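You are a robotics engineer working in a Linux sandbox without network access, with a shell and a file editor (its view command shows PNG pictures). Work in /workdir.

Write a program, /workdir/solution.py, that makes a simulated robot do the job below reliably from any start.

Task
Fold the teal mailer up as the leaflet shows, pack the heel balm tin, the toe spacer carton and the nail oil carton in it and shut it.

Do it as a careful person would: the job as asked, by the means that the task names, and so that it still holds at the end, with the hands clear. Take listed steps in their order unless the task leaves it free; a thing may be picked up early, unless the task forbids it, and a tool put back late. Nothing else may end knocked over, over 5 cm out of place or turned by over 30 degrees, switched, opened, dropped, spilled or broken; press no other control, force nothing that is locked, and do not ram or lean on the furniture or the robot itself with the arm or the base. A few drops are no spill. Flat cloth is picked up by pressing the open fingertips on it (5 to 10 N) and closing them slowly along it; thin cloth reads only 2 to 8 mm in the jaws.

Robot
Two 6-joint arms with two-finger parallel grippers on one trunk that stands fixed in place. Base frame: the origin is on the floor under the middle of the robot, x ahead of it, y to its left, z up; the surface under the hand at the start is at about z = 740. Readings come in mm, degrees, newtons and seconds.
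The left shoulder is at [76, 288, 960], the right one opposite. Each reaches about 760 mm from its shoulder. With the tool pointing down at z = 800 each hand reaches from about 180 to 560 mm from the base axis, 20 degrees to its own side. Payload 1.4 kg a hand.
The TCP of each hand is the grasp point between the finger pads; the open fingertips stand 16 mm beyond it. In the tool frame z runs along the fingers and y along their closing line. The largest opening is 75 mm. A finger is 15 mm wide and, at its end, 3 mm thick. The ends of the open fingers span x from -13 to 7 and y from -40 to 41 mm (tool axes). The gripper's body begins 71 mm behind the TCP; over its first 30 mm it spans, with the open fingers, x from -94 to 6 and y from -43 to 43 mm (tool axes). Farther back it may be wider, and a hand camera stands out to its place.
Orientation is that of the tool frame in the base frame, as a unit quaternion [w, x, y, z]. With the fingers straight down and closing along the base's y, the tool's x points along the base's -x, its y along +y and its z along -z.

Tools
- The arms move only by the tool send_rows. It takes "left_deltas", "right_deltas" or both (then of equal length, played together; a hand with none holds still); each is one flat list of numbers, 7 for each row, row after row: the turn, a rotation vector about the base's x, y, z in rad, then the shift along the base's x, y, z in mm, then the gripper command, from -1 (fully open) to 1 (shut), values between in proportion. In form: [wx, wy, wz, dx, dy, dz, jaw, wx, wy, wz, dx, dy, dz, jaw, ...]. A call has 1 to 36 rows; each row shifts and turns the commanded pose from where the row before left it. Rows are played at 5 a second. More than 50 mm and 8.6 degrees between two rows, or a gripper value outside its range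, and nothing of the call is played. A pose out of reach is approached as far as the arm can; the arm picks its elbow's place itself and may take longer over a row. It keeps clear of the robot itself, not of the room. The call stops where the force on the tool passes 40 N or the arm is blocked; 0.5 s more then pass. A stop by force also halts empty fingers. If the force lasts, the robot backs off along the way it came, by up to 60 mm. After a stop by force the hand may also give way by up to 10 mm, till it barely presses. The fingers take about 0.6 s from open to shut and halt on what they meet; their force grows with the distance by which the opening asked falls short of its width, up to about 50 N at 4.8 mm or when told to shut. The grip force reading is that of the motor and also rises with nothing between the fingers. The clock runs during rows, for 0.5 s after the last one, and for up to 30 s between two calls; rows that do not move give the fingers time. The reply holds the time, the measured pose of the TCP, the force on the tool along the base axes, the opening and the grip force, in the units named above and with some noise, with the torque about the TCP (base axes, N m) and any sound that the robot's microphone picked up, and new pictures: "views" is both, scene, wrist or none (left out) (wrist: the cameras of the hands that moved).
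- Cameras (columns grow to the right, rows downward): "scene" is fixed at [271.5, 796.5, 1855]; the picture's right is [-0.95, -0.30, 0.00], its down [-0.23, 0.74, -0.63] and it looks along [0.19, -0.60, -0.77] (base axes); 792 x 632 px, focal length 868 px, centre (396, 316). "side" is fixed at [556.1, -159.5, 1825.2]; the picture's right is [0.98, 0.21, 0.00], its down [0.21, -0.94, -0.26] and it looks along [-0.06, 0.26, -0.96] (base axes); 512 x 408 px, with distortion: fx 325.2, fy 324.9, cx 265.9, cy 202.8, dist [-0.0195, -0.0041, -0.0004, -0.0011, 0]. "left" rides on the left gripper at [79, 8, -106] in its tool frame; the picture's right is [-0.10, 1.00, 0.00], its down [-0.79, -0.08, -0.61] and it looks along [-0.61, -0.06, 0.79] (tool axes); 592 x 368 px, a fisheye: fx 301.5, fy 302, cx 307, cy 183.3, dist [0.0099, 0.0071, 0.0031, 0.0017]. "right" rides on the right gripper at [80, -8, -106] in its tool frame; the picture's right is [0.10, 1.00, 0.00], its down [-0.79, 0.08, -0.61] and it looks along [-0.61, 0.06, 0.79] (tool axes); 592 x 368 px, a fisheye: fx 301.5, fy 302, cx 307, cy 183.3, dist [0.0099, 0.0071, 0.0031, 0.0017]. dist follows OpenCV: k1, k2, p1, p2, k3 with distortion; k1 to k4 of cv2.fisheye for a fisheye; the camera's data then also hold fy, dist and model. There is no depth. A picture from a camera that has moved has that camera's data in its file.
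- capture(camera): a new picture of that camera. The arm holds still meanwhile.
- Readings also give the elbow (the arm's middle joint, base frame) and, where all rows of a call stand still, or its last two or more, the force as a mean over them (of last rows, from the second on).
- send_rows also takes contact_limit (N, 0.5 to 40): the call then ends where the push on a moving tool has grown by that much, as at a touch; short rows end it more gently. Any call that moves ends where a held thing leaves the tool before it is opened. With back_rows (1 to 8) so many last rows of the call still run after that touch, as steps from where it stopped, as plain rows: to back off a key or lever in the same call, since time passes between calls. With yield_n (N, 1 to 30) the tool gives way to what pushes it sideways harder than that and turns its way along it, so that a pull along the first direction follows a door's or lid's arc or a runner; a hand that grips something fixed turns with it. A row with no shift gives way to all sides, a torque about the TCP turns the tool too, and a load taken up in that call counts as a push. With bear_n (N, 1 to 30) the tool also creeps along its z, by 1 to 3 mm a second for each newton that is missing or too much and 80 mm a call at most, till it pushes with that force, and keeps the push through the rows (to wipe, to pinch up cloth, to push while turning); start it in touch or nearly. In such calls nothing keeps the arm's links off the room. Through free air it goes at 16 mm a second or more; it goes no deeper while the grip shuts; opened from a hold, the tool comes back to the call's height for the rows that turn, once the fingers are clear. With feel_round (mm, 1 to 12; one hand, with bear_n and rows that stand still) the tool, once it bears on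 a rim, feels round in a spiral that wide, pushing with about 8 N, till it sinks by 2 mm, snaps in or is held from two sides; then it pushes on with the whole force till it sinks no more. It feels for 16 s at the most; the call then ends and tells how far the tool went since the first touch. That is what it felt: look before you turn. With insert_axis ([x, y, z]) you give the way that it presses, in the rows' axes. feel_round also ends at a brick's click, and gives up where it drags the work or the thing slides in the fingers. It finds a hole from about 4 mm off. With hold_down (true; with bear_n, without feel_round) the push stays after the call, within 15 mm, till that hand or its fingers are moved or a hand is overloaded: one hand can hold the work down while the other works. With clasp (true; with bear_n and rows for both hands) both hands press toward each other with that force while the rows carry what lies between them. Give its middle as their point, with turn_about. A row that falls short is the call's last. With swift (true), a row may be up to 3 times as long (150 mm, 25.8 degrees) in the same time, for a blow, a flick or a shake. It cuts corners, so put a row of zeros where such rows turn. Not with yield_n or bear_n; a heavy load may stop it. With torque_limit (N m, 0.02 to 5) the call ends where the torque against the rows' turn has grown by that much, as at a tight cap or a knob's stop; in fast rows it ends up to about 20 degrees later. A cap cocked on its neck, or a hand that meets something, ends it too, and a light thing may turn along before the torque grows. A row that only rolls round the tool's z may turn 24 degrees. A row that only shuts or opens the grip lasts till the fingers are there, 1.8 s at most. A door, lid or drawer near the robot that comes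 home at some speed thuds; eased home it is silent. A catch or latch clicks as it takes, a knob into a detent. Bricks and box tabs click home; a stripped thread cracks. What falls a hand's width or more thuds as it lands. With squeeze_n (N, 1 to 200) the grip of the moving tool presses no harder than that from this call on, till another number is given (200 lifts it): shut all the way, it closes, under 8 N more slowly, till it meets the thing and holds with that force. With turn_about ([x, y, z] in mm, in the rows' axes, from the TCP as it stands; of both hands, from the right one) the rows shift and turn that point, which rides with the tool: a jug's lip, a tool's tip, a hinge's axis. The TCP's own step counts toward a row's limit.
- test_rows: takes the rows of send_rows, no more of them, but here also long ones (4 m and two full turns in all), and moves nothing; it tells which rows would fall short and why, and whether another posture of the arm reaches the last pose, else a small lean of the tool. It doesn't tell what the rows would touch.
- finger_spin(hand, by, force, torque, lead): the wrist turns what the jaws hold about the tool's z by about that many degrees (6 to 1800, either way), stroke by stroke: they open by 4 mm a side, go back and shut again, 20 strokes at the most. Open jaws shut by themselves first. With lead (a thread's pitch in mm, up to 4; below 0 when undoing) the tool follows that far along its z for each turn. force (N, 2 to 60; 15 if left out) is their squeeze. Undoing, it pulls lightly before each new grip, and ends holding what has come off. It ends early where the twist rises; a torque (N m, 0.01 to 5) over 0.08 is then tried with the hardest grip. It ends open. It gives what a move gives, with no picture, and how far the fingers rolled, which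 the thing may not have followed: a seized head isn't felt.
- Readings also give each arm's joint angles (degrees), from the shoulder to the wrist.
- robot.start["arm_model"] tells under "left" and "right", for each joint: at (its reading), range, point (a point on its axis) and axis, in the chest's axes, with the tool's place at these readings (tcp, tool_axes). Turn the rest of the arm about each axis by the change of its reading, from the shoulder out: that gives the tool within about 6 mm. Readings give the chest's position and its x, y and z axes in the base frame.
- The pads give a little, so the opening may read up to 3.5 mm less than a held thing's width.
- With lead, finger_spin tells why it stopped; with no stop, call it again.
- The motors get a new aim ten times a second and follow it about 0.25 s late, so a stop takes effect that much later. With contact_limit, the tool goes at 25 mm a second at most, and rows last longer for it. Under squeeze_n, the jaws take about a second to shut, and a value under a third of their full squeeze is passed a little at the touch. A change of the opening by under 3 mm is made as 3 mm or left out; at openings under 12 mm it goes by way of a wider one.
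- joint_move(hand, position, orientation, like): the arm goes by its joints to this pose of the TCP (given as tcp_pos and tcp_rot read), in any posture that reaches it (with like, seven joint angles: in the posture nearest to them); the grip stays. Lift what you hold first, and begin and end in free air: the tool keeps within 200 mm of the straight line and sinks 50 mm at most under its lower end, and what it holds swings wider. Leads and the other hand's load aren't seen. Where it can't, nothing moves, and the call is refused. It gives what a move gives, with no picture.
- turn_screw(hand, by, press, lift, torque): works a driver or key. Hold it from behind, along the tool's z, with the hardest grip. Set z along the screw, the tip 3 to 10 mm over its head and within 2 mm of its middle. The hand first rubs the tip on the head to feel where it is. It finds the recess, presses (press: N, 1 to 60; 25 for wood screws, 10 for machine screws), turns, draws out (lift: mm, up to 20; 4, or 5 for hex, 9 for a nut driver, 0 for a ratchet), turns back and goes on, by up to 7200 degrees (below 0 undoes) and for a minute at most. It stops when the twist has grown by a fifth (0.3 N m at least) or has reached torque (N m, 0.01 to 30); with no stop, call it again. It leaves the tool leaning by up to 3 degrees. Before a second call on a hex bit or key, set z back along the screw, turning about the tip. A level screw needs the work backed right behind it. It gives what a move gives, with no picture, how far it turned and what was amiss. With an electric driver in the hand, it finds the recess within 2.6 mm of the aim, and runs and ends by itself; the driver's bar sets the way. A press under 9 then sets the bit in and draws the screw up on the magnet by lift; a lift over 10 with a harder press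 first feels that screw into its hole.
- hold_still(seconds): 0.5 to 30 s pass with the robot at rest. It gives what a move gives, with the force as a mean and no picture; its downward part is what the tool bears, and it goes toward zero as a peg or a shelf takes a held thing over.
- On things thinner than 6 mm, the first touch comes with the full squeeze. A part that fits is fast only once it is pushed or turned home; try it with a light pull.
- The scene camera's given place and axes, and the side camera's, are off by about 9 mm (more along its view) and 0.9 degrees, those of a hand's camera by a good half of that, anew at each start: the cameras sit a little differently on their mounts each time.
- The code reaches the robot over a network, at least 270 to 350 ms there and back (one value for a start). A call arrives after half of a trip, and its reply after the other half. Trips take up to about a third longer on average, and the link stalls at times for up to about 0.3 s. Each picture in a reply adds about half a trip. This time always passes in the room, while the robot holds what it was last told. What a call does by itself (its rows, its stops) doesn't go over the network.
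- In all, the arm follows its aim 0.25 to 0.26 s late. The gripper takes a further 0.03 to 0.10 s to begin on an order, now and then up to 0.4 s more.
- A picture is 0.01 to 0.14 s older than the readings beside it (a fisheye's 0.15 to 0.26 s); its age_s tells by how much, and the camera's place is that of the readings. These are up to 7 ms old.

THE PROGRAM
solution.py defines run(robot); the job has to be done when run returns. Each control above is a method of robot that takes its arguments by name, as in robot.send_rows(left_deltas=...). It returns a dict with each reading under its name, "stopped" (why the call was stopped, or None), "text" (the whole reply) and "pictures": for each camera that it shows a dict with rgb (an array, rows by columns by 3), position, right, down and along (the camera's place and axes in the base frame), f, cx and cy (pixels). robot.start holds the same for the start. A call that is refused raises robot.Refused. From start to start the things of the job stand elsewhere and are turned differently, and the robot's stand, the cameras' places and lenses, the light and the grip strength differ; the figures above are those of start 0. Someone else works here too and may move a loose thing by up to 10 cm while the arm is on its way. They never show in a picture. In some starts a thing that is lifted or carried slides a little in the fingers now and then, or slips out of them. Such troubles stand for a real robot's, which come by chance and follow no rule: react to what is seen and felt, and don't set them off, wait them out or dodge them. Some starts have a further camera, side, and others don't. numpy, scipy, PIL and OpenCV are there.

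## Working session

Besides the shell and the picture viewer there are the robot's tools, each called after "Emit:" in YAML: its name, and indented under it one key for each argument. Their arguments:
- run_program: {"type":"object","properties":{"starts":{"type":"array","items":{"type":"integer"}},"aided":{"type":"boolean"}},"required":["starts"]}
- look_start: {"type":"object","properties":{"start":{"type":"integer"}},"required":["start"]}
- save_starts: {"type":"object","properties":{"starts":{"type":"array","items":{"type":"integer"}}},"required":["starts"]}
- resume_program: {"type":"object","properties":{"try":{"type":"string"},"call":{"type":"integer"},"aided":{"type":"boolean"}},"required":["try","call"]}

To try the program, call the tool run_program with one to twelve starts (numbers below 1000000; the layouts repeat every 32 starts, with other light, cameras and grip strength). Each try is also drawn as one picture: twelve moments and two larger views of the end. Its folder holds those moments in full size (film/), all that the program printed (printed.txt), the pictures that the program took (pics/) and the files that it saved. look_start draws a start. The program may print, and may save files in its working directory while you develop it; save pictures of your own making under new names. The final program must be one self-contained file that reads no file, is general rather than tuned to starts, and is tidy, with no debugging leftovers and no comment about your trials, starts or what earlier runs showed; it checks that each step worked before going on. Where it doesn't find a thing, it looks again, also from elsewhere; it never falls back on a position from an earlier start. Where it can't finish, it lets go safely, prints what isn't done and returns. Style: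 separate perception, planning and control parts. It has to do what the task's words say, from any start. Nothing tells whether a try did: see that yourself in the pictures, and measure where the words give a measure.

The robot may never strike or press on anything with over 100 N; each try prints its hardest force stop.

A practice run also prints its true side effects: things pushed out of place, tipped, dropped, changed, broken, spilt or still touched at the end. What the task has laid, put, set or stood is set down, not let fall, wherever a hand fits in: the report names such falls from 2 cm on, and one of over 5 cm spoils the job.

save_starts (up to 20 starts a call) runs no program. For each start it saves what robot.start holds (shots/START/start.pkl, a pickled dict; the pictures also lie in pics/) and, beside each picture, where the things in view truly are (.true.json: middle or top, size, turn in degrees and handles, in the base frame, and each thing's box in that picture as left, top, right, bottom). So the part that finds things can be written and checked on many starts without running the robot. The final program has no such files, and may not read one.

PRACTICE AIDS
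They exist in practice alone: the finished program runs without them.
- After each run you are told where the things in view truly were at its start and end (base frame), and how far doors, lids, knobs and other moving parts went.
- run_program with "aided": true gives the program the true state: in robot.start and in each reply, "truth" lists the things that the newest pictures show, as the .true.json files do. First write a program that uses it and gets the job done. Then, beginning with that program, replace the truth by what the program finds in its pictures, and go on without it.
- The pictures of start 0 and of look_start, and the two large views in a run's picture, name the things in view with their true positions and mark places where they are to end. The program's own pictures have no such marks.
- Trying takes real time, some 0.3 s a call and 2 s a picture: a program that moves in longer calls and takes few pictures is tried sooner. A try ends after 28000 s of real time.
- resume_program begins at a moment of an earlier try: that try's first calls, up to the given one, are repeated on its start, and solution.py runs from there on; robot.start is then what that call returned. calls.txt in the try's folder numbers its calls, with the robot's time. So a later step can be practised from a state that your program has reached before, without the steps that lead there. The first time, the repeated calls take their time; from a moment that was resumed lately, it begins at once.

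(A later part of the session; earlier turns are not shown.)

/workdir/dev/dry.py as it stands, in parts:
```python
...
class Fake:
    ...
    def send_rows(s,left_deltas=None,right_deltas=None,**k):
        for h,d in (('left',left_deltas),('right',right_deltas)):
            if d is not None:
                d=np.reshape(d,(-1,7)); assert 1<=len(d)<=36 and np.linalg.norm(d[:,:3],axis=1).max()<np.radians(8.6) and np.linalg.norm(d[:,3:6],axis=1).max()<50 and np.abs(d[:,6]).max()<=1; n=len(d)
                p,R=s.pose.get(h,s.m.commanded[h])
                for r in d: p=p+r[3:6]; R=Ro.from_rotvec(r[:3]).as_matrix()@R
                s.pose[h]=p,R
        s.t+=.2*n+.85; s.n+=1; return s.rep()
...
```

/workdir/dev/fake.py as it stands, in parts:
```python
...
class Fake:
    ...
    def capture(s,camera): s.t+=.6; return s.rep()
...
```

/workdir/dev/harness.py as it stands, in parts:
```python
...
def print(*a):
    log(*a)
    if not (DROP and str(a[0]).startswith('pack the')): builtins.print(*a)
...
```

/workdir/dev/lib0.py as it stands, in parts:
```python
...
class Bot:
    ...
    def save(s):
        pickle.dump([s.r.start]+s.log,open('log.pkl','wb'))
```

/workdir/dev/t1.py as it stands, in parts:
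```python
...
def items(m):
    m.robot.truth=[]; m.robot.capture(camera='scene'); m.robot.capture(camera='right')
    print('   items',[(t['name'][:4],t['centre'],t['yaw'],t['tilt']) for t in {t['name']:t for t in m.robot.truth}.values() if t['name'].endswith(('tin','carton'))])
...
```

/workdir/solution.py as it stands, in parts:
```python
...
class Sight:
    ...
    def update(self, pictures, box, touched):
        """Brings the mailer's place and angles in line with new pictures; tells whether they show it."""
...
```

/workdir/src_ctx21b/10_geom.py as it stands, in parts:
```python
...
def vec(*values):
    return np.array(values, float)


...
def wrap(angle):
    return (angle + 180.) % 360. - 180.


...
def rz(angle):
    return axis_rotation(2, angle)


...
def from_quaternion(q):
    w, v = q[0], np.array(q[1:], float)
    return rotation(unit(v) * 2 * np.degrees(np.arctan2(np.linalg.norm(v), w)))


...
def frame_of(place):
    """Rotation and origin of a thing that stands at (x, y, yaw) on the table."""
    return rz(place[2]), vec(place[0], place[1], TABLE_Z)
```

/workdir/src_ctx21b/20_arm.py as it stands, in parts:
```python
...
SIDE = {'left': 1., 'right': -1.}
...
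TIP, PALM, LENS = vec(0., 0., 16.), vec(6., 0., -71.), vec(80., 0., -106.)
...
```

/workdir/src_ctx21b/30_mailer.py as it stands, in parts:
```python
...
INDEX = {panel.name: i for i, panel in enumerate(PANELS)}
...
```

```bash
cd /workdir && sed -n 1,369p src/55_moves.py
```

```text
# ======================================================================
# Planning: the moves
# ======================================================================

NO_FORCE = np.zeros(3)
TOUCH_DOWN = Way(force=-3 * Z, rows=2)


def rest_after(angle):
    """Where a crease comes to rest after it was folded this far."""
    return max(0.56 * (angle - 7.), 0.)


def posture(lean_u, lean_v, camera):
    """Tool axes: the hand leans over the mailer by these angles, its camera toward an azimuth."""
    return rotation(vec(-lean_v, lean_u, 0.)) @ rz(camera + 180.) @ DOWN


def leaning(azimuth, lean, tilt):
    """Tool axes with the camera toward an azimuth; the hand leans that way, and tilts across it."""
    return rz(azimuth) @ rx(tilt) @ ry(lean) @ rz(180.) @ DOWN


def tip_corner(R, direction):
    """The point of the shut fingertips that leads in this direction."""
    d = direction @ R
    return vec(.5 + 6.5 * np.tanh(8. * d[0]), 3. * np.tanh(8. * d[1]), 16.)


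class Fork:
    """The two fingers astride a panel's free edge, closing across its crease.

    The outer finger is the one beyond the edge.  `camera` (1 or -1) is the side
    of the hand's camera and `lean` the hand's lean along the crease, toward it.
    """

    def __init__(self, name, camera, lean, along):
        panel = PANELS[INDEX[name]]
        self.name, self.azimuth, self.camera, self.lean = name, panel.inward, camera, lean
        self.inward = heading(panel.inward)
        self.crease = panel.crease + along * panel.axis + CARD / 2 * Z
        self.length = ((panel.crease - panel.corners) @ self.inward).max()

    def axes(self, tilt):
        """The hand leans outward, over the free edge, by tilt."""
        return (rz(self.azimuth) @ ry(-tilt) @ rx(-self.camera * self.lean)
                @ rz(180. + 90. * self.camera) @ DOWN)

    def outer(self, opening):
        return vec(.5 + 6.5 * np.tanh(self.lean / 5.), -self.camera * opening / 2, 16.)

    def inner(self, opening):
        return self.outer(-opening)

    def ray(self, angle):
        return sin(angle) * Z - cos(angle) * self.inward

    def on_panel(self, angle, radius):
        return self.crease + radius * self.ray(angle)


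def press_down(m, hand, spot, R, opening, force):
    """Pins something flat to the table with the fingertips."""
    m.reach(hand, Way(spot + 35 * Z, R, tip_corner(R, -Z), opening))
    m.look(hand)
    m.move(hand, Way(spot + 6 * Z, R, step=12.), Way(spot, step=3.), Way(force=-force * Z))


@tunable(u=(-30, 30, 150), v=(-60, 0, 60), lean=(-25, 0, 25), camera=(0, 180, 360))
def drag_blank(m, hand, route, u, v, lean, camera):
    """Slides the flat blank under the open fingertips."""
    press_down(m, hand, vec(u, v, CARD), leaning(camera, lean, 0.), OPEN, 13.)
    spot, R = m.here(hand)
    ways, last = [], m.box.place
    for place in route:
        forth = unit((place - last) * (X + Y)) @ rz(place[2])
        ways.append(Way(spot, R, force=4.5 * forth - 13 * Z, place=place, step=12.))
        last = place
    m.move(hand, *ways, still=2)
    m.push_home(hand, forth, 10.)
    m.move(hand, Way(force=NO_FORCE), Way(spot + 35 * Z))


def land_on(m, hand, spot, force):
    """Sets the tool point down and presses; does so anew, aiming off, until it has met the spot's u."""
    aim = spot
    for again in (True, True, True, False):
        m.move(hand, Way(aim + 20 * Z), Way(aim + 6 * Z, step=7.), Way(aim, step=2.),
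               Way(force=-force * Z, rows=2), still=1)
        miss = (spot - m.measured(hand)) @ X
        if abs(miss) < 2. or not again:
            return
        m.move(hand, Way(force=NO_FORCE), Way(aim + 25 * Z))
        aim = aim + .9 * miss * X


@tunable(lean=(-35, 3, 35), along=(-75, -50, 75), tilt=(37, 48, 48))
def pry_up(m, hand, camera, lean, along, tilt, level):
    """Lifts the flat front wall: one finger pins the crease, the other pinches the edge and rises.

    A small first lift leaves the edge off the table, so that the second pinch gets a better hold.
    """
    name, span = 'front', 62.
    fork = Fork(name, camera, lean, along)
    foot = fork.on_panel(0., 3.) + CARD / 2 * Z
    above = Way(foot + 35 * Z, fork.axes(level), fork.inner(OPEN), OPEN, touch={name: ANYHOW})
    m.reach(hand, above)
    m.look(hand)
    for lift in (16., tilt):
        m.move(hand, above)
        land_on(m, hand, foot, 22.)
        m.move(hand, Way(force=2 * fork.inward - 22 * Z, shut=True), Way(point=fork.inner(span), opening=span, rows=3),
               still=3, squeeze=10.)
        m.check_grip(hand, span - 10., span + 10.)
        foot = foot + .8 * (span - m.width(hand, span)) * fork.inward
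        m.move(hand, Way(R=fork.axes(-4.), turn=1., force=4 * fork.inward - 25 * Z, folds={name: 7.}))
        m.move(hand, Way(rows=2), Way(R=fork.axes(-lift), turn=1.8, folds={name: lift}), squeeze=15.)
        rest, at = rest_after(lift + 2.), m.here(hand)[0]
        m.move(hand, Way(R=fork.axes(-rest), turn=4., force=-12 * Z, folds={name: rest}),
               Way(point=fork.inner(OPEN), opening=OPEN, shut=False, force=-3 * Z, rows=3),
               Way(at + 5 * Z, force=NO_FORCE), Way(at + 35 * Z))


def take_hold(m, hand, fork, tilt, deepest):
    """Clamps a raised panel; gives the grip's distance from the crease and the angle that the panel had."""
    name = fork.name

    def layout():
        angle = m.box[name]
        slant = min(tilt, 90. - angle)
        return angle, slant, min(deepest, fork.length * sin(angle) / cos(slant))

    def outer_at(angle):
        return fork.on_panel(angle, fork.length) - depth * fork.ray(90. - slant) - CARD / 2 * fork.inward

    def spanned(angle):
        return CARD + min(depth * np.tan(np.radians(90. - slant - angle)), fork.length * cos(angle))

    start, slant, depth = layout()
    wide = min(spanned(start) + 26., OPEN)
    m.reach(hand, Way(outer_at(start) - 12 * fork.inward + (depth + 15.) * fork.ray(90. - slant),
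                      fork.axes(slant), fork.outer(wide), wide, touch=dict.fromkeys(m.box.in_line(name), ANYHOW)))
    m.look(hand)
    start, slant, depth = layout()
    wide = min(spanned(start) + 26., OPEN)
    beside = outer_at(start) - 12 * fork.inward
    narrow = spanned(start) + 3.
    m.move(hand, Way(beside + (depth + 10.) * fork.ray(90. - slant), fork.axes(slant), fork.outer(wide), wide),
           Way(beside, step=10.), Way(outer_at(start), step=6.),
           Way(point=fork.outer(narrow), opening=narrow, rows=3), Way(shut=True, force=-2 * Z),
           still=3, squeeze=HARDEST_GRIP)
    m.move(hand, *(Way(outer_at(a), point=fork.outer(spanned(a)), opening=spanned(a), folds={name: a},
                       force=-4 * Z, step=8.) for a in np.linspace(start, 90. - slant, 4)), still=1)
    m.check_grip(hand, 0.3, 9.)
    return fork.length - depth, start


def clamped(fork, radius, angle, **more):
    """The waypoint at which the clamped panel stands at this angle."""
    return Way(fork.on_panel(angle, radius), fork.axes(90. - angle), fork.outer(0.),
               folds={fork.name: angle}, **more)


def swing_to(m, fork, radius, angle, **more):
    start = m.box[fork.name]
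    count = int(abs(angle - start) / 15.) + 1
    return [clamped(fork, radius, a, **more) for a in np.linspace(start, angle, count + 1)[1:]]


def let_go(m, hand, fork, radius, tilt, rest):
    rest = m.box.locked.get(fork.name, rest)
    angle = max(rest, 90. - tilt)
    m.move(hand, *swing_to(m, fork, radius, angle, force=-2 * Z))
    wide = min(24. + fork.length * sin(angle - rest), OPEN)
    spot = fork.on_panel(angle, radius) + 10 * fork.ray(angle + 90.)
    m.move(hand, Way(spot + 8 * Z, point=fork.inner(wide), opening=wide, shut=False, force=NO_FORCE,
                     rows=4, folds={fork.name: rest}),
           Way(spot + (fork.length - radius + 20.) * fork.ray(angle), step=15.))


@tunable(lean=(-45, 10, 45), along=(-70, 0, 70), tilt=(5, 13, 35))
def hold(m, hand, camera, lean, along, tilt, route=()):
    """Takes the mailer by its front wall, slides it along a route of places and keeps hold of it."""
    fork = Fork('front', camera, lean, along)
    radius, rest = take_hold(m, hand, fork, tilt, 46. if m.box['front'] < 60. else 36.)
    m.grips[hand] = let_go, fork, radius, tilt, max(rest, rest_after(86.))
    m.move(hand, *swing_to(m, fork, radius, max(86.5, rest), force=-4 * Z))
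    slide(m, hand, route)


@tunable()
def slide(m, hand, route):
    at, R = m.here(hand)
    m.move(hand, *(Way(at, R, force=-3 * Z, place=place, step=18., turn=5.) for place in route), Way(force=-6 * Z))


def release(m, hand):
    """Ends whatever hold the hand has on the mailer."""
    if hand in m.grips:
        how, *arguments = m.grips.pop(hand)
        how(m, hand, *arguments)


@tunable(**hold.limits)
def carry(m, hand, **how):
    hold(m, hand, **how)
    release(m, hand)


@tunable(lean=(-30, 4, 30), along=(-50, 45, 50), tilt=(20, 20, 45))
def set_front_wall(m, hand, camera, lean, along, tilt, angle):
    """Folds the front wall so far over that it springs back to upright."""
    fork = Fork('front', camera, lean, along)
    radius, _ = take_hold(m, hand, fork, tilt, 34.)
    m.move(hand, *swing_to(m, fork, radius, angle, force=-5 * Z), still=2)
    let_go(m, hand, fork, radius, tilt, rest_after(angle))


def lift_off(m, hand, distance=40.):
    at, R = m.here(hand)
    m.move(hand, Way(force=NO_FORCE), Way(at + 10 * Z, step=10.), Way(at + 10 * Z - distance * R[:, 2]))


@tunable(back=(0, 50, 60), up=(0, 20, 70))
def back_away(m, hand, back, up):
    at, R = m.here(hand)
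    m.move(hand, Way(at + up * Z - back * R[:, 2], step=15.))


def fingertip_on(m, name, u, v, folds, R, force, **more):
    """The waypoint at which the shut fingertips have pushed a panel to these angles."""
    spot, normal = m.box.folded(folds).on_panel(name, u, v)
    return Way(spot - CARD / 2 * normal, R, tip_corner(R, normal), force=force * normal, folds=folds, **more)


@tunable(u=(-25, -21, -14), v=(10, 27, 50), lean_u=(-42, -38, -30), lean_v=(-10, 12, 25), camera=(70, 80, 100))
def pin_for_lid(m, u, v, lean_u, lean_v, camera):
    """The right hand pins the base, leaning away from the lid, which will come to lie against it."""
    touch = dict.fromkeys(('front', 'lid', 'tuck', 'left wing', 'right wing'), WITH_PALM)
    press_down(m, 'right', vec(u, v, CARD), posture(-14., lean_v, camera), 0., 22.)
    m.move('right', Way(R=posture(lean_u, lean_v, camera), touch=touch,
                        folds={'front': min(m.box['front'], 100. + lean_u)}))
    m.grips['right'] = lift_off, 140.
    m.imagine({'back': 142., 'lid': -30.})


@tunable(lean=(-25, 0, 45), azimuth=(180, 185, 200))
def lift_lid(m, lean, azimuth, gently, push=8., angle=55.):
    """The outer finger's pad bears on the far edge of a wing and takes it up by friction.

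    It pushes gently until the back wall's crease has given way, lest the lid buckle at its own crease first.
    """
    fork = Fork('back', -1, lean, 0.)
    fork.azimuth = azimuth
    inward, edge, wide, tilt = heading(azimuth), vec(230., 110., 0.), 45., 8.
    m.reach('left', Way(edge - 14 * inward + 30 * Z, fork.axes(tilt), fork.outer(wide), wide,
                        touch={'left wing': ANYHOW}))
    m.look('left')

    def lifted(wall, push, lift):
        folds = {'back': wall, 'lid': min(.7 * wall, 4. * lift)}
        spot, normal = m.box.folded(folds).on_panel('left wing', *edge[:2])
        toward = unit(vec(HALF_DEPTH, 65., 0.) - spot)
        return Way(spot + miss, fork.axes(tilt - .5 * (wall + folds['lid'])), force=push * toward + lift * normal,
                   folds=folds, step=12.)

    m.move('left', Way(edge - 14 * inward + 8 * Z, step=10.), Way(edge - 14 * inward + Z, force=-4 * Z, step=2.),
           Way(edge + Z, force=4 * inward - 3 * Z, rows=4), Way(force=push * inward - 2 * Z, rows=2))
    miss = np.clip(m.measured('left') - edge, -4., 6.) * X
    m.move('left', *(lifted(wall, gently if wall < 35. else push, 1.8) for wall in (3., 9., 18., 30., 42., angle)),
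           lifted(.7 * angle, push, .8), lifted(rest_after(angle - 15.), 0., 0.))
    at, R = m.here('left')
    m.move('left', Way(at - 15 * inward - 40 * R[:, 2]))


@tunable(first_lean=(-25, 16, 35), last_lean=(-25, 10, 35), first_along=(10, 50, 70), last_along=(10, 50, 70),
         last_tilt=(10, 30, 45))
def set_back_wall(m, first_lean, last_lean, first_along, last_along, last_tilt, angle):
    """From behind the lid, folds the back wall so far over that it springs back to upright.

    Once the left hand bears down on the mailer through the wall, the right one gets out from under the lid.
    """
    def pushing(wall, moment):
        lean = np.interp(wall, (45., 115.), (first_lean, last_lean))
        along = np.interp(wall, (45., 115.), (first_along, last_along))
        u = np.interp(wall + max(lid, 0.), (30., 55., 72., 85., 100., 120.), (280., 268., 225., 185., 150., 122.))
        R = Fork('back', -1, lean, 0.).axes(np.clip(132. - wall, last_tilt, 52.))
        return fingertip_on(m, 'lid' if u > 125. else 'back', u, along, {'back': wall, 'lid': min(112. - wall, lid)}, R,
                            moment / (u - HALF_DEPTH), step=16.)

    def aside(wall):
        return Way(pushing(wall, 0.).at + (20 * X if wall > 60. else -22 * Z))

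    def bearing(wall, forth, down):
        way = pushing(wall, 0.)
        way.force = vec(-forth, 0., -down)
        return way

    lid = m.box['lid']
    first = pushing(m.box['back'], 0.)
    m.reach('left', Way(first.at + 55 * X - 18 * Z, first.R, first.point, 0.,
                        touch=dict.fromkeys(('tuck', 'lid', 'back'), ANYHOW)))
    m.look('left')
    start, lid = m.box['back'], m.box['lid']
    walls = [wall for wall in (35., 50., 62., 72., 85., 100., 112., 125., 135.) if wall > start + 7.]
    m.move('left', aside(start), *(pushing(wall, 170. + 2. * wall) for wall in walls), bearing(142., 2., 8.), still=1)
    release(m, 'right')
    m.park('right')
    m.move('left', bearing(angle, .5, 15.), still=1)
    m.push_home('left', -Z, 24.)
    lid = 0.
    last = pushing(86., 0.)
    m.move('left', bearing(135., .5, 3.), pushing(110., 50.), last,
           Way(last.at + 45 * X - 5 * Z, folds={'left back ear': -22., 'right back ear': -22.}))


def sweep_limits(first, last):
    """Limits for the first and the last posture of a sweep (two leans and the camera's azimuth)."""
    ranges = {'u': (-55, 50), 'v': (-40, 65), 'camera': (60, 300)}
    return {f'{end}_{name}': (low, usual, high) for end, posture in (('first', first), ('last', last))
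            for (name, (low, high)), usual in zip(ranges.items(), posture)}


def sweep(m, side, name, spots, moment, angle, postures, giving=0., brace=0.):
    """Folds a flap about an upright crease with the shut fingertips, from one posture to another."""
    hand, start = FLANK[side], m.box[name]
    first, last = (vec(*(postures[f'{end}_{part}'] for part in ('u', 'v', 'camera'))) for end in ('first', 'last'))
    radius = abs(spots[0][1] - PANELS[INDEX[name]].crease[1])
    parent = PANELS[INDEX[name]].parent
    upright = m.box[parent]

    def pushing(a, share=1.):
        done = np.clip(a / angle, 0., 1.)
        u, v, camera = first + done * (last - first)
        spot = spots[0] + done * (spots[1] - spots[0])
        folds = {name: a, parent: min(upright + share * giving * (cos(a) + .6), 92.)}
        return fingertip_on(m, name, *spot, folds, posture(u, side * v, side * camera),
                            share * moment / radius, step=8.)

    clear = pushing(start - 22., 0.)
    m.reach(hand, Way(clear.at - 45 * clear.R[:, 2], clear.R, clear.point, 0., touch={name: FROM_OUTSIDE}))
    m.look(hand)
    start, upright = m.box[name], m.box[parent]
    m.move(hand, Way(pushing(start - 22., 0.).at, step=15.), pushing(start, 0.),
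           *(pushing(a) for a in np.linspace(start, angle, 9)[1:]), still=1, brace=brace)
    rest = rest_after(angle)
    clear = pushing(rest - 20., 0.)
    m.move(hand, pushing(angle - 25., .6), pushing(angle - 50., .3), pushing(rest, 0.),
           Way(clear.at, clear.R, clear.point), Way(clear.at - 45 * clear.R[:, 2]), brace=brace)


@tunable(**sweep_limits((-9, 50, 95), (-1, 44, 128)))
def fold_front_ear(m, side, angle, **postures):
    spot = vec(-98., side * 145.)
    sweep(m, side, FLANK[side] + ' front ear', (spot, spot), 90., angle, postures)


@tunable(**sweep_limits((7, 56, 181), (-25, 26, 266)))
def fold_back_ear(m, side, angle, **postures):
    spots = vec(86., side * 147.), vec(98., side * 145.)
    sweep(m, side, FLANK[side] + ' back ear', spots, 90., angle, postures, giving=7.)


def tip_up(m, hand, side, angle):
    """The holding hand rolls the mailer about the lower edge of its own side."""
    at, R = m.here(hand)
    pivot, turn = -side * HALF_WIDTH * Y, rx(side * angle)
    m.move(hand, Way(pivot + turn @ (at - pivot), turn @ R, force=-6 * Z * (angle < 0.), turn=3.))
```

```bash
cd /workdir && python3 - <<'E'
from PIL import Image
d='runs/106_start259/pics/'
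ims=[]
for n in ('247_scene','251_scene','279_scene','290_scene','317_scene','328_scene'):
    im=Image.open(d+n+'.png'); ims.append(im)
print(ims[0].size)
W=Image.new('RGB',(3*600,2*480))
for i,im in enumerate(ims):
    W.paste(im.crop((200,170,500,410)).resize((600,480),Image.LANCZOS),((i%3)*600,(i//3)*480))
W.save('/tmp/a.png')
W=Image.new('RGB',(3*592,2*368))
for i,n in enumerate(('252_left','280_left','284_right','291_left','322_right','329_left')):
    W.paste(Image.open(d+n+'.png'),((i%3)*592,(i//3)*368))
W.save('/tmp/b.png')
E
```

```text
(792, 632)
```

View /tmp/a.png

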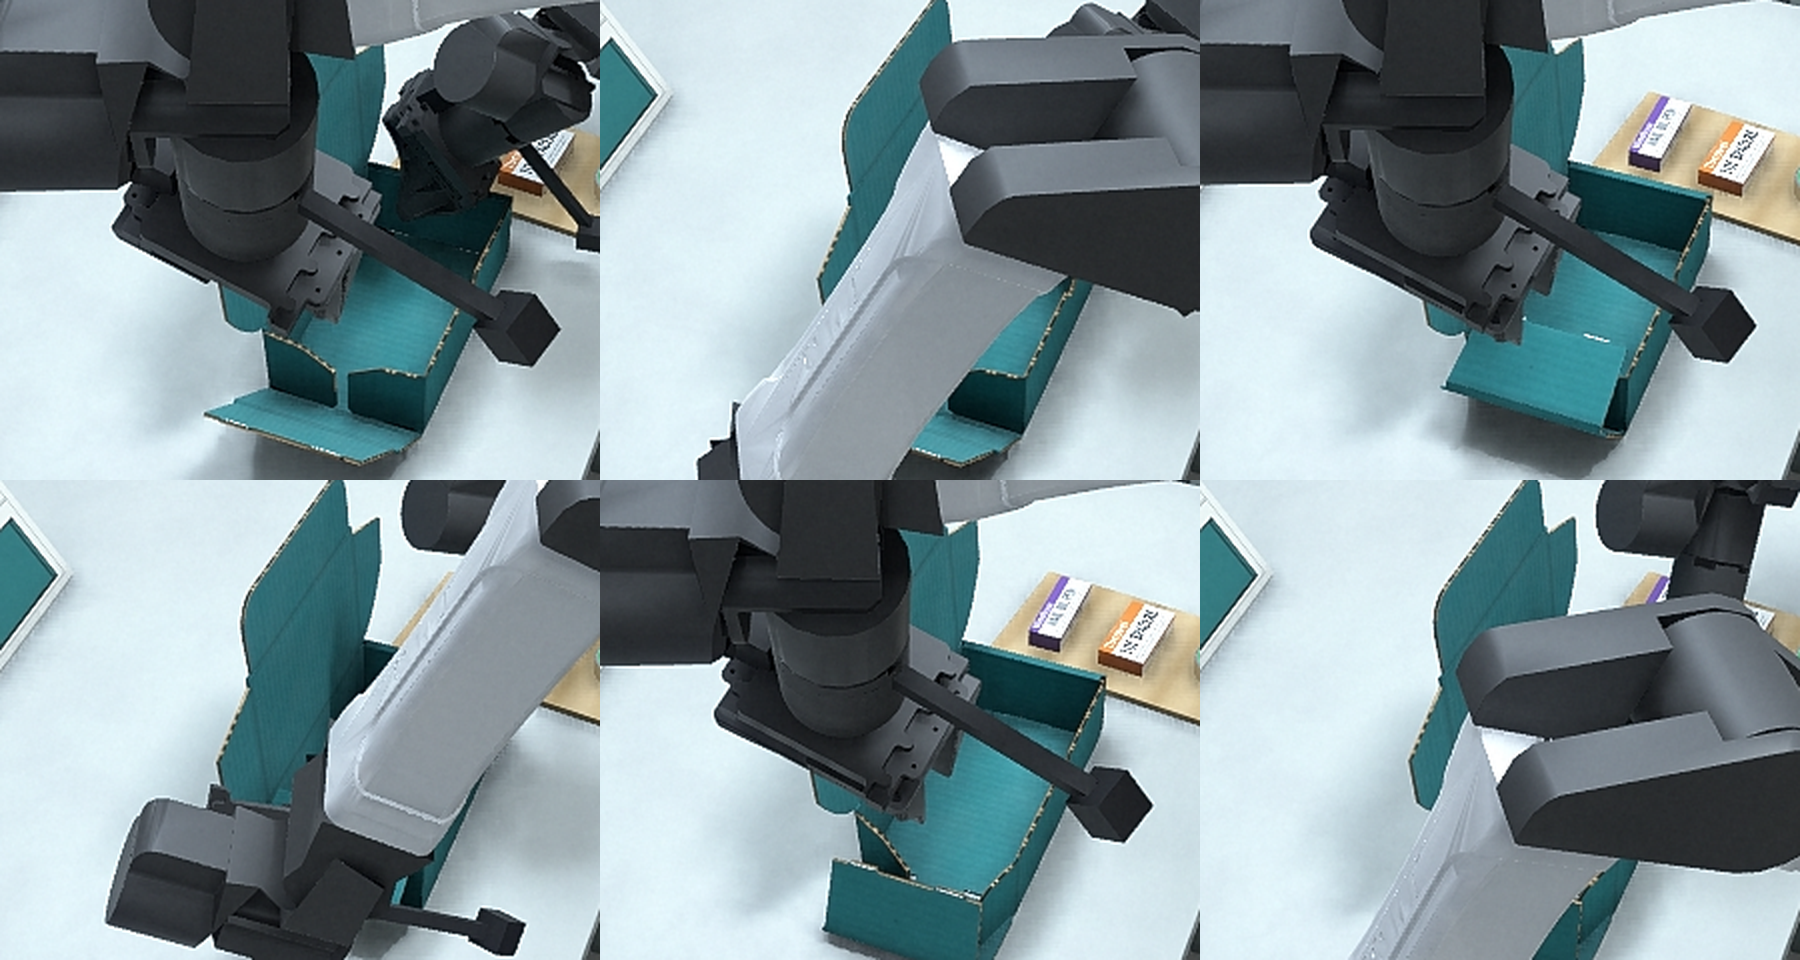

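View /tmp/b.png

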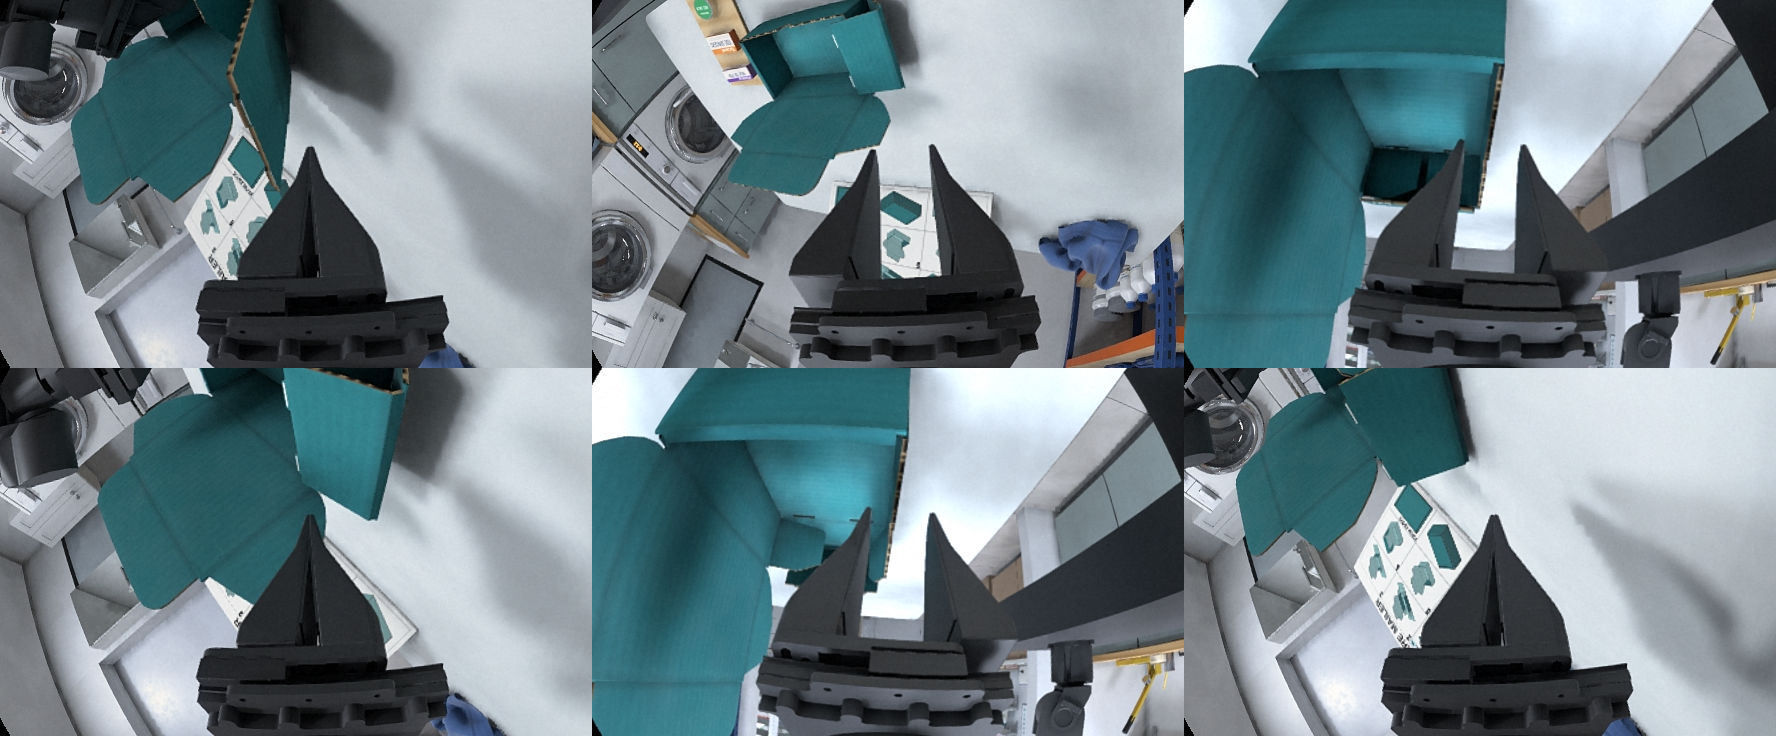

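```bash
cd /workdir && tail -32 runs/106_start254/calls.txt; cat src/10_geom.py | head -100; cat src/20_arm.py; cat src/30_mailer.py
```

```text
341 782.6 s capture
342 783.2 s capture
343 787.7 s send_rows
344 791.1 s send_rows
345 791.4 s capture
346 791.9 s capture
347 795.3 s send_rows
348 797.2 s send_rows
349 799.5 s send_rows
350 800.5 s send_rows
351 803.0 s send_rows
352 804.4 s send_rows
353 805.9 s send_rows
354 807.8 s send_rows
355 810.9 s send_rows
356 814.2 s send_rows
357 818.7 s send_rows
358 819.0 s capture
359 819.6 s capture
360 820.2 s capture
361 826.7 s send_rows
362 828.2 s send_rows
363 828.5 s capture
364 829.2 s capture
365 833.2 s send_rows
366 835.7 s send_rows
367 836.0 s capture
368 836.6 s capture
369 842.8 s send_rows
370 843.1 s capture
371 843.7 s capture
372 844.2 s capture
"""Folds a die-cut mailer, packs three things in it and shuts it.

Lengths are in mm, angles in degrees and forces in N.  The mailer's frame has
its origin on the table under the middle of the base, x toward the lid, y to
the left and z up.
"""
import collections
import copy
import itertools
import re
from functools import partial

import cv2
import numpy as np
from scipy.signal import fftconvolve

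# ======================================================================
# Geometry
# ======================================================================

X, Y, Z = np.eye(3)
DOWN = np.diag([-1., 1., -1.])
TABLE_Z = 740.


def vec(*values):
    return np.array(values, float)


def sin(angle):
    return np.sin(np.radians(angle))


def cos(angle):
    return np.cos(np.radians(angle))


def wrap(angle):
    return (angle + 180.) % 360. - 180.


def heading(azimuth):
    return np.stack([cos(azimuth), sin(azimuth), 0. * azimuth], -1)


def unit(v):
    return v / (np.linalg.norm(v, axis=-1, keepdims=True) + 1e-12)


def axis_rotation(axis, angle):
    """Rotation (or a stack of them) about coordinate axis 0, 1 or 2."""
    c, s = cos(angle), sin(angle)
    i, j = (axis + 1) % 3, (axis + 2) % 3
    R = np.zeros(np.shape(angle) + (3, 3))
    R[..., axis, axis] = 1.
    R[..., i, i] = R[..., j, j] = c
    R[..., j, i], R[..., i, j] = s, -s
    return R


def rx(angle):
    return axis_rotation(0, angle)


def ry(angle):
    return axis_rotation(1, angle)


def rz(angle):
    return axis_rotation(2, angle)


def rotation(turn):
    """Rotation matrix of a rotation vector in degrees."""
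    return cv2.Rodrigues(np.radians(np.asarray(turn, float)))[0]


def turn_of(R):
    """Rotation vector, in degrees, of a rotation matrix."""
    return np.degrees(cv2.Rodrigues(R)[0][:, 0])


def from_quaternion(q):
    w, v = q[0], np.array(q[1:], float)
    return rotation(unit(v) * 2 * np.degrees(np.arctan2(np.linalg.norm(v), w)))


def apply(R, v):
    return (R @ np.asarray(v, float)[..., None])[..., 0]


def transposed(R):
    return np.swapaxes(R, -1, -2)


def frame_of(place):
    """Rotation and origin of a thing that stands at (x, y, yaw) on the table."""
    return rz(place[2]), vec(place[0], place[1], TABLE_Z)


# ======================================================================
# Model of the robot
# ======================================================================

SIDE = {'left': 1., 'right': -1.}
OTHER = {'left': 'right', 'right': 'left'}
JOINT_LOW = vec(-148, -88, 2, -88, 2, -118)
JOINT_HIGH = vec(173, 118, 175, 88, 178, 118)
JOINT_STIFFNESS = vec(1.25, 1.25, 1.5, .35, .23, .2)     # N m per degree
UPPER_ARM, FOREARM, WRIST_LINK, ELBOW_BEND = 264., 252.3, 73.9, 13.76
WRIST_TO_TCP = vec(44., 0., 166.3)
TIP, PALM, LENS = vec(0., 0., 16.), vec(6., 0., -71.), vec(80., 0., -106.)
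OPEN = 75.


def shoulder(hand):
    return vec(60., 300. * SIDE[hand], 960.)


def forward(hand, q):
    """Shoulder, elbow, wrist, wrist centre, TCP and tool axes at joint angles q."""
    s = SIDE[hand]
    q = np.moveaxis(np.asarray(q, float), -1, 0)
    swing = rz(-s * q[0])
    start = shoulder(hand) + 20. * swing[..., 0]
    elbow = start + UPPER_ARM * (swing @ ry(q[1]))[..., 2]
    wrist = elbow + FOREARM * (swing @ ry(q[1] + q[2] - ELBOW_BEND))[..., 2]
    pitched = swing @ ry(q[1] + q[2] + q[3])
    centre = wrist + WRIST_LINK * pitched[..., 2]
    R = pitched @ rx(s * (90. - q[4])) @ rz(-s * q[5])
    return start, elbow, wrist, centre, centre + R @ WRIST_TO_TCP, R


def inverse(hand, p, R):
    """Joint angles for a tool pose, and how far inside the arm's limits it is."""
    s = SIDE[hand]
    d = p - R @ WRIST_TO_TCP - shoulder(hand)
    swing = np.degrees(np.arctan2(d[..., 1], d[..., 0]))
    M = rz(-swing) @ R
    pitch = (np.degrees(np.arctan2(M[..., 0, 2], M[..., 2, 2])) + 30.) % 360. - 30.
    yaw = np.degrees(np.arcsin(np.clip(-M[..., 1, 2], -1., 1.)))
    N = rx(-yaw) @ ry(-pitch) @ M
    roll = np.degrees(np.arctan2(N[..., 1, 0], N[..., 0, 0]))
    out = np.hypot(d[..., 0], d[..., 1]) - 20. - WRIST_LINK * sin(pitch)
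    up = d[..., 2] - WRIST_LINK * cos(pitch)
    span = np.hypot(out, up)
    fold = (span ** 2 - UPPER_ARM ** 2 - FOREARM ** 2) / (2 * UPPER_ARM * FOREARM)
    elbow = np.degrees(np.arccos(np.clip(fold, -1., 1.)))
    lift = np.degrees(np.arctan2(out, up)
                      - np.arctan2(FOREARM * sin(elbow), UPPER_ARM + FOREARM * cos(elbow)))
    q = np.stack([-s * swing, lift, elbow + ELBOW_BEND, pitch - lift - elbow - ELBOW_BEND,
                  90. - s * yaw, -s * roll], -1)
    margin = np.minimum(q - JOINT_LOW, JOINT_HIGH - q).min(-1)
    return q, np.minimum(margin, 0.5 * (UPPER_ARM + FOREARM - span))


def wind_up(hand, q, point, force):
    """How far beyond each of a stack of postures to command the joints for a push at a tool point."""
    *_, p, R = forward(hand, q[:, None] + np.vstack([np.zeros(6), 0.01 * np.eye(6)]))
    moved = p + apply(R, point[:, None])
    levers = (moved[:, 1:] - moved[:, :1]) / 1000. / np.radians(0.01)
    return apply(levers, force) / JOINT_STIFFNESS


def hand_shape():
    """Balls that stand for the hand: centres, radii and the finger (0: none) of each."""
    balls = []
    depth = (0, 16, 36, 46, 61, 78)
    back_edge, thickness = (-6, -20, -48, -62, -94, -94), (3, 7, 14, 18, 24, 24)
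    for finger, d in itertools.product((1, -1), (0, 6, 12, 19, 27, 36, 46, 56, 68)):
        back, half = np.interp(d, depth, back_edge), np.interp(d, depth, thickness) / 2
        for x in np.linspace(7 - half, back + half, 2 + d // 19):
            balls.append((x, finger * half, 16 - d, half, finger))
    balls += [(x, y, -78, 17, 0) for x in (-9, -32, -55, -79) for y in (-28, 0, 28)]
    balls += [(-44, 0, z, 34, 0) for z in (-115, -140, -166, -185)]
    balls += [(x, 0, z, r, 0) for x, z, r in ((5, -135, 9), (20, -131, 8), (35, -127, 8),
                                              (50, -122, 8), (63, -118, 8), (83, -111, 20))]
    balls = np.array(balls, float)
    return balls[:, :3], balls[:, 3], balls[:, 4]


HAND_CENTRES, HAND_RADII, HAND_FINGER = hand_shape()
RADII = np.r_[HAND_RADII, [34., 34., 36., 42.], [40.] * 7, [40.] * 5]
IS_FINGER = np.r_[HAND_FINGER != 0, [False] * 16]
IS_CAMERA = np.r_[HAND_CENTRES[:, 0] > 10., [False] * 16]
FROM_TIP = np.r_[16. - HAND_CENTRES[:, 2], [300.] * 16]
IS_HAND = (FROM_TIP < 100.) & ~IS_CAMERA


def arm_balls(hand, q, opening):
    """Centres of the balls that cover hand and arm, for a stack of postures."""
    start, elbow, wrist, centre, p, R = forward(hand, q)
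    local = HAND_CENTRES + opening[:, None, None] / 2 * HAND_FINGER[:, None] * Y
    across = heading(90. - SIDE[hand] * q[:, 0])
    motor, above = np.cross(unit(centre - wrist), across), np.cross(unit(wrist - elbow), across)
    links = [a[:, None] + (b - a)[:, None] * np.arange(1, n + 1)[:, None] / n for a, b, n in (
        (centre, centre + 74. * motor, 2), (centre, wrist, 2),
        (wrist + 10. * above, elbow + 25. * above, 7), (elbow, start, 5))]
    return np.concatenate([local @ transposed(R) + p[:, None]] + links, 1)


def gap_to_trunk(balls):
    """Room between each ball of hand and wrist and the plate that carries the arms."""
    b = balls[:, :-12]
    ahead = np.maximum(b[..., 0] - np.where(IS_CAMERA[:-12], 156., 183.), 0.)
    return np.hypot(ahead, np.maximum(b[..., 2] - 880., 0.)) - RADII[:-12] - 12.


def gap_between_arms(a, b):
    """Room between the arms beyond what the robot itself insists on."""
    big = RADII > 6.
    a, b, r = a[:, big], b[:, big], (RADII + np.where(IS_CAMERA, 4., 12.))[big]
    square = (a * a).sum(2)[:, :, None] + (b * b).sum(2)[:, None] - 2 * a @ transposed(b)
    return (np.sqrt(np.maximum(square, 0.)) - r[:, None] - r).min((1, 2))


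# ======================================================================
# Model of the mailer
# ======================================================================

CARD = 2.8
HALF_DEPTH, HALF_WIDTH, WALL = 61.5, 103., 63.2
FLANK = {1: 'left', -1: 'right'}


class Panel:
    """A flat part of the blank; it folds up about a crease on its parent."""

    def __init__(self, name, parent, crease, inward, corners):
        self.name, self.parent = name, parent
        self.crease = vec(*crease, 0.)
        self.inward = inward
        self.axis = np.cross(Z, heading(inward))
        self.corners = np.c_[np.array(corners, float), np.zeros(len(corners))]


def blank_panels():
    def mirrored(corners):
        return [(u, -v) for u, v in corners[::-1]]

    def rectangle(u0, u1, v0, v1):
        return [(u0, v0), (u1, v0), (u1, v1), (u0, v1)]

    rounded = [(283 + 18 * cos(a), 69.5 + 18 * sin(a)) for a in (0, 45, 90)]
    ear = [(64.5, 99.8), (122.7, 99.8), (120.5, 134), (106.5, 158), (68, 158), (64.5, 154)]
    wing = [(128, 91.8), (236, 91.8), (218, 146.5), (178, 146.5), (158, 134), (140, 119), (130, 104)]
    inner = [(-58.5, 173.1), (58.5, 173.1), (55.5, 234.7), (-55.5, 234.7)]
    panels = [
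        Panel('base', None, (0, 0), 0, rectangle(-61.5, 61.5, -103, 103)),
        Panel('front', 'base', (-61.5, 0), 0, rectangle(-124.7, -61.5, -99.8, 99.8)),
        Panel('back', 'base', (61.5, 0), 180, rectangle(61.5, 124.7, -99.8, 99.8)),
        Panel('lid', 'back', (124.7, 0), 180, rectangle(124.7, 244, -91.8, 91.8)),
        Panel('tuck', 'lid', (244, 0), 180, [(244, -87.5)] + mirrored(rounded) + rounded + [(244, 87.5)])]
    for s, flank in FLANK.items():
        for name, parent, v, corners in (
                ('front ear', 'front', 99.8, [(-u, v) for u, v in ear[::-1]]),
                ('back ear', 'back', 99.8, ear),
                ('outer', 'base', 103., rectangle(-62.5, 62.5, 103, 166.4)),
                ('top', flank + ' outer', 166.4, rectangle(-58.5, 58.5, 166.4, 173.1)),
                ('inner', flank + ' top', 173.1, inner),
                ('wing', 'lid', 91.8, wing)):
            panels.append(Panel(f'{flank} {name}', parent, (0, s * v), -90 * s,
                                corners if s > 0 else mirrored(corners)))
    return panels


PANELS = blank_panels()
INDEX = {panel.name: i for i, panel in enumerate(PANELS)}


def panel_borders():
    """Outward normals and offsets of the borders of each panel, padded to eight."""
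    normals, offsets = np.zeros((len(PANELS), 8, 3)), np.zeros((len(PANELS), 8))
    for i, panel in enumerate(PANELS):
        n = unit(np.cross(np.roll(panel.corners, -1, 0) - panel.corners, Z))
        normals[i, :len(n)], offsets[i, :len(n)] = n, (n * panel.corners).sum(1)
    return normals, offsets


BORDER_NORMALS, BORDER_OFFSETS = panel_borders()


def panel_frames(angles):
    """Rotation and shift of each panel in the mailer's frame, for (stacks of) crease angles."""
    R = np.zeros(angles.shape + (3, 3))
    p = np.zeros(angles.shape + (3,))
    R[..., 0, :, :], p[..., 0, :] = np.eye(3), CARD / 2 * Z
    for i, panel in enumerate(PANELS[1:], 1):
        axis = int(np.argmax(np.abs(panel.axis)))
        fold = axis_rotation(axis, angles[..., i] * panel.axis[axis])
        up = INDEX[panel.parent]
        R[..., i, :, :] = R[..., up, :, :] @ fold
        p[..., i, :] = p[..., up, :] + apply(R[..., up, :, :], panel.crease - fold @ panel.crease)
    return R, p


def offsets_from_panels(points, frames):
    """How far points (n, m, 3) lie beside each panel, and how far before its inner face."""
    R, p = frames
    planes = np.concatenate([BORDER_NORMALS @ transposed(R), R[..., None, :, 2]], 2)
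    offsets = apply(planes, p)
    offsets[..., :8] += BORDER_OFFSETS
    n = len(points)
    heights = planes.reshape(n, -1, 3).astype('f') @ transposed(points).astype('f')
    heights = heights.reshape(n, len(PANELS), 9, -1) - offsets[..., None].astype('f')
    return np.maximum(heights[:, :, :8].max(2), 0.), heights[:, :, 8]


class Mailer:
    """Where the mailer stands, (x, y, yaw), and how far each crease is folded."""

    def __init__(self, place, angles=None, locked=()):
        self.place = np.array(place, float)
        self.angles = np.zeros(len(PANELS)) if angles is None else np.array(angles, float)
        self.locked = dict(locked)

    def __getitem__(self, name):
        return self.angles[INDEX[name]]

    def __setitem__(self, name, angle):
        self.angles[INDEX[name]] = angle

    def moved(self, place):
        return Mailer(place, self.angles, self.locked)

    def folded(self, folds):
        other = self.moved(self.place)
        for name, angle in folds.items():
            other[name] = angle
        return other

    def lock(self, folds):
        """Notes that tabs now keep these creases at these angles."""
        self.locked.update(folds)
        self.angles = self.folded(folds).angles

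    def relative(self, place):
        """A place on the table in the mailer's frame."""
        return (place - self.place) @ rz(self.place[2])

    def absolute(self, place):
        return self.place + rz(self.place[2]) @ place

    def holds(self, thing):
        return bool((np.abs(self.relative(thing.place)[:2]) < (HALF_DEPTH - 10., HALF_WIDTH - 15.)).all())

    def in_line(self, name):
        """A panel and those of its flaps that are not yet folded."""
        return [name] + [p.name for p in PANELS if p.parent == name and abs(self[p.name]) < 20.]

    def on_panel(self, name, u, v):
        """A point of the flat blank as it now stands, and the way that folds its panel on."""
        R, p = panel_frames(self.angles)
        i = INDEX[name]
        return R[i] @ vec(u, v, 0.) + p[i], R[i][:, 2]

    def outlines(self):
        """The corners of each panel in the robot's frame."""
        R, p = panel_frames(self.angles)
        turn, origin = frame_of(self.place)
        return [(panel.corners @ R[i].T + p[i]) @ turn.T + origin for i, panel in enumerate(PANELS)]
```

```bash
cd /workdir && cat > dev/raw.py <<'E'
np.set_printoptions(precision=1,suppress=True,linewidth=200)
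TRUTH_NAME={'front':'front wall','back':'back wall','lid':'lid','tuck':'tuck'}
for _f in ('left','right'):
    TRUTH_NAME.update({f'{_f} front ear':f'{_f} front ear',f'{_f} back ear':f'{_f} back ear',f'{_f} outer':f'{_f} outer wall',f'{_f} top':f'{_f} wall top',f'{_f} inner':f'{_f} inner wall',f'{_f} wing':f'{_f} lid wing'})
SHORT={n:''.join(w[0] for w in n.split()).upper() if ' ' in n else n[:2] for n in INDEX}
def truth_of(things):
    T={}
    for t in things: T.setdefault(t['name'],t)
    ang={n:T['teal mailer '+k]['now'] for n,k in TRUTH_NAME.items() if 'teal mailer '+k in T and 'now' in T['teal mailer '+k]}
    for k in T:
        if k.startswith('teal mailer tuck'): ang['tuck']=T[k]['now']
    place=None
    if 'teal mailer' in T:
        m=T['teal mailer']; place=vec(*m['centre'][:2],wrap(m['yaw']+90.))
    return place,ang,T
class Raw:
    def __init__(s,robot): s.r=robot; s.last=robot.start; s.place=None
    def peek(s,tag,hand,cams=('scene',),point=TIP):
        th=[]
        for c in cams:
            try: th+=s.r.capture(camera=c).get('truth',[])
            except s.r.Refused: pass
        place,ang,T=truth_of(th)
        if place is not None: s.place=place
        s.T=T
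        p=np.array(s.last[hand+'_tcp_pos']); R=from_quaternion(s.last[hand+'_tcp_rot']); Q,o=frame_of(s.place)
        M=T.get('teal mailer',{})
        print(tag,'box',s.place,M.get('centre',[0,0,0])[2],M.get('tilt'),' '.join(f'{SHORT[n]}={a:.1f}' for n,a in ang.items()),'| pt',(p+R@point-o)@Q,'z',R[:,2]@Q*100,'y',R[:,1]@Q*100,'F',np.array(s.last[hand+'_force'])@Q,'w',s.last[hand+'_width'])
    def go(s,hand,d=(0,0,0),jaw=1.,n=3,still=2,w=(0,0,0),**k):
        Q=rz(s.place[2]); row=list(np.radians(Q@vec(*w))/n)+list(Q@vec(*d)/n)+[jaw]
        s.last=s.r.send_rows(**{hand+'_deltas':row*n+[0,0,0,0,0,0,jaw]*still},views='none',**k)
        if 'click' in s.last['text'] or s.last['stopped']: print('   CLICK' if 'click' in s.last['text'] else '', s.last['stopped'])
E
cat > /tmp/x1.py <<'E'
def run(robot):
    r=Raw(robot); ALL=('scene','left','right','side')
    if robot.start['time_s']>700:
        h=min(SIDE,key=lambda h:robot.start[h+'_tcp_pos'][2]); print(h)
        r.peek('pressed',h,ALL)
        for k,v in r.T.items():
            if 'mailer' not in k: print(k,v.get('centre'),v.get('yaw'),v.get('tilt'))
        r.go(h,(0,0,12)); r.peek('up12',h)
        r.go(h,(0,0,12)); r.peek('up24',h)
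        r.go(h,(0,0,36)); r.peek('up60',h,ALL)
        r.go(h,(0,0,-60),n=8); r.peek('again',h)
        r.go(h,(0,0,60),n=5); r.peek('off',h)
        r.go(h,(0,0,-75),n=8); r.peek('15 more',h)
        r.go(h,(0,0,75),n=5); r.peek('off',h)
        r.go(h,(0,0,-90),n=8); r.peek('30 more',h)
        r.go(h,(0,0,90),n=5); r.peek('off',h)
    else:
        h='left'; P=dict(point=PALM)
        r.peek('pushed',h,ALL,**P); r.peek('right','right')
        r.go(h,(0,0,-12)); r.peek('12 more',h,('scene','left'),**P)
        r.go(h,(0,0,50),n=5); r.peek('eased',h,('scene','left','right'),**P)
E
cat src/10_geom.py src/20_arm.py src/30_mailer.py dev/raw.py /tmp/x1.py > solution.py; python3 solution.py
```

```text
(no output)
```

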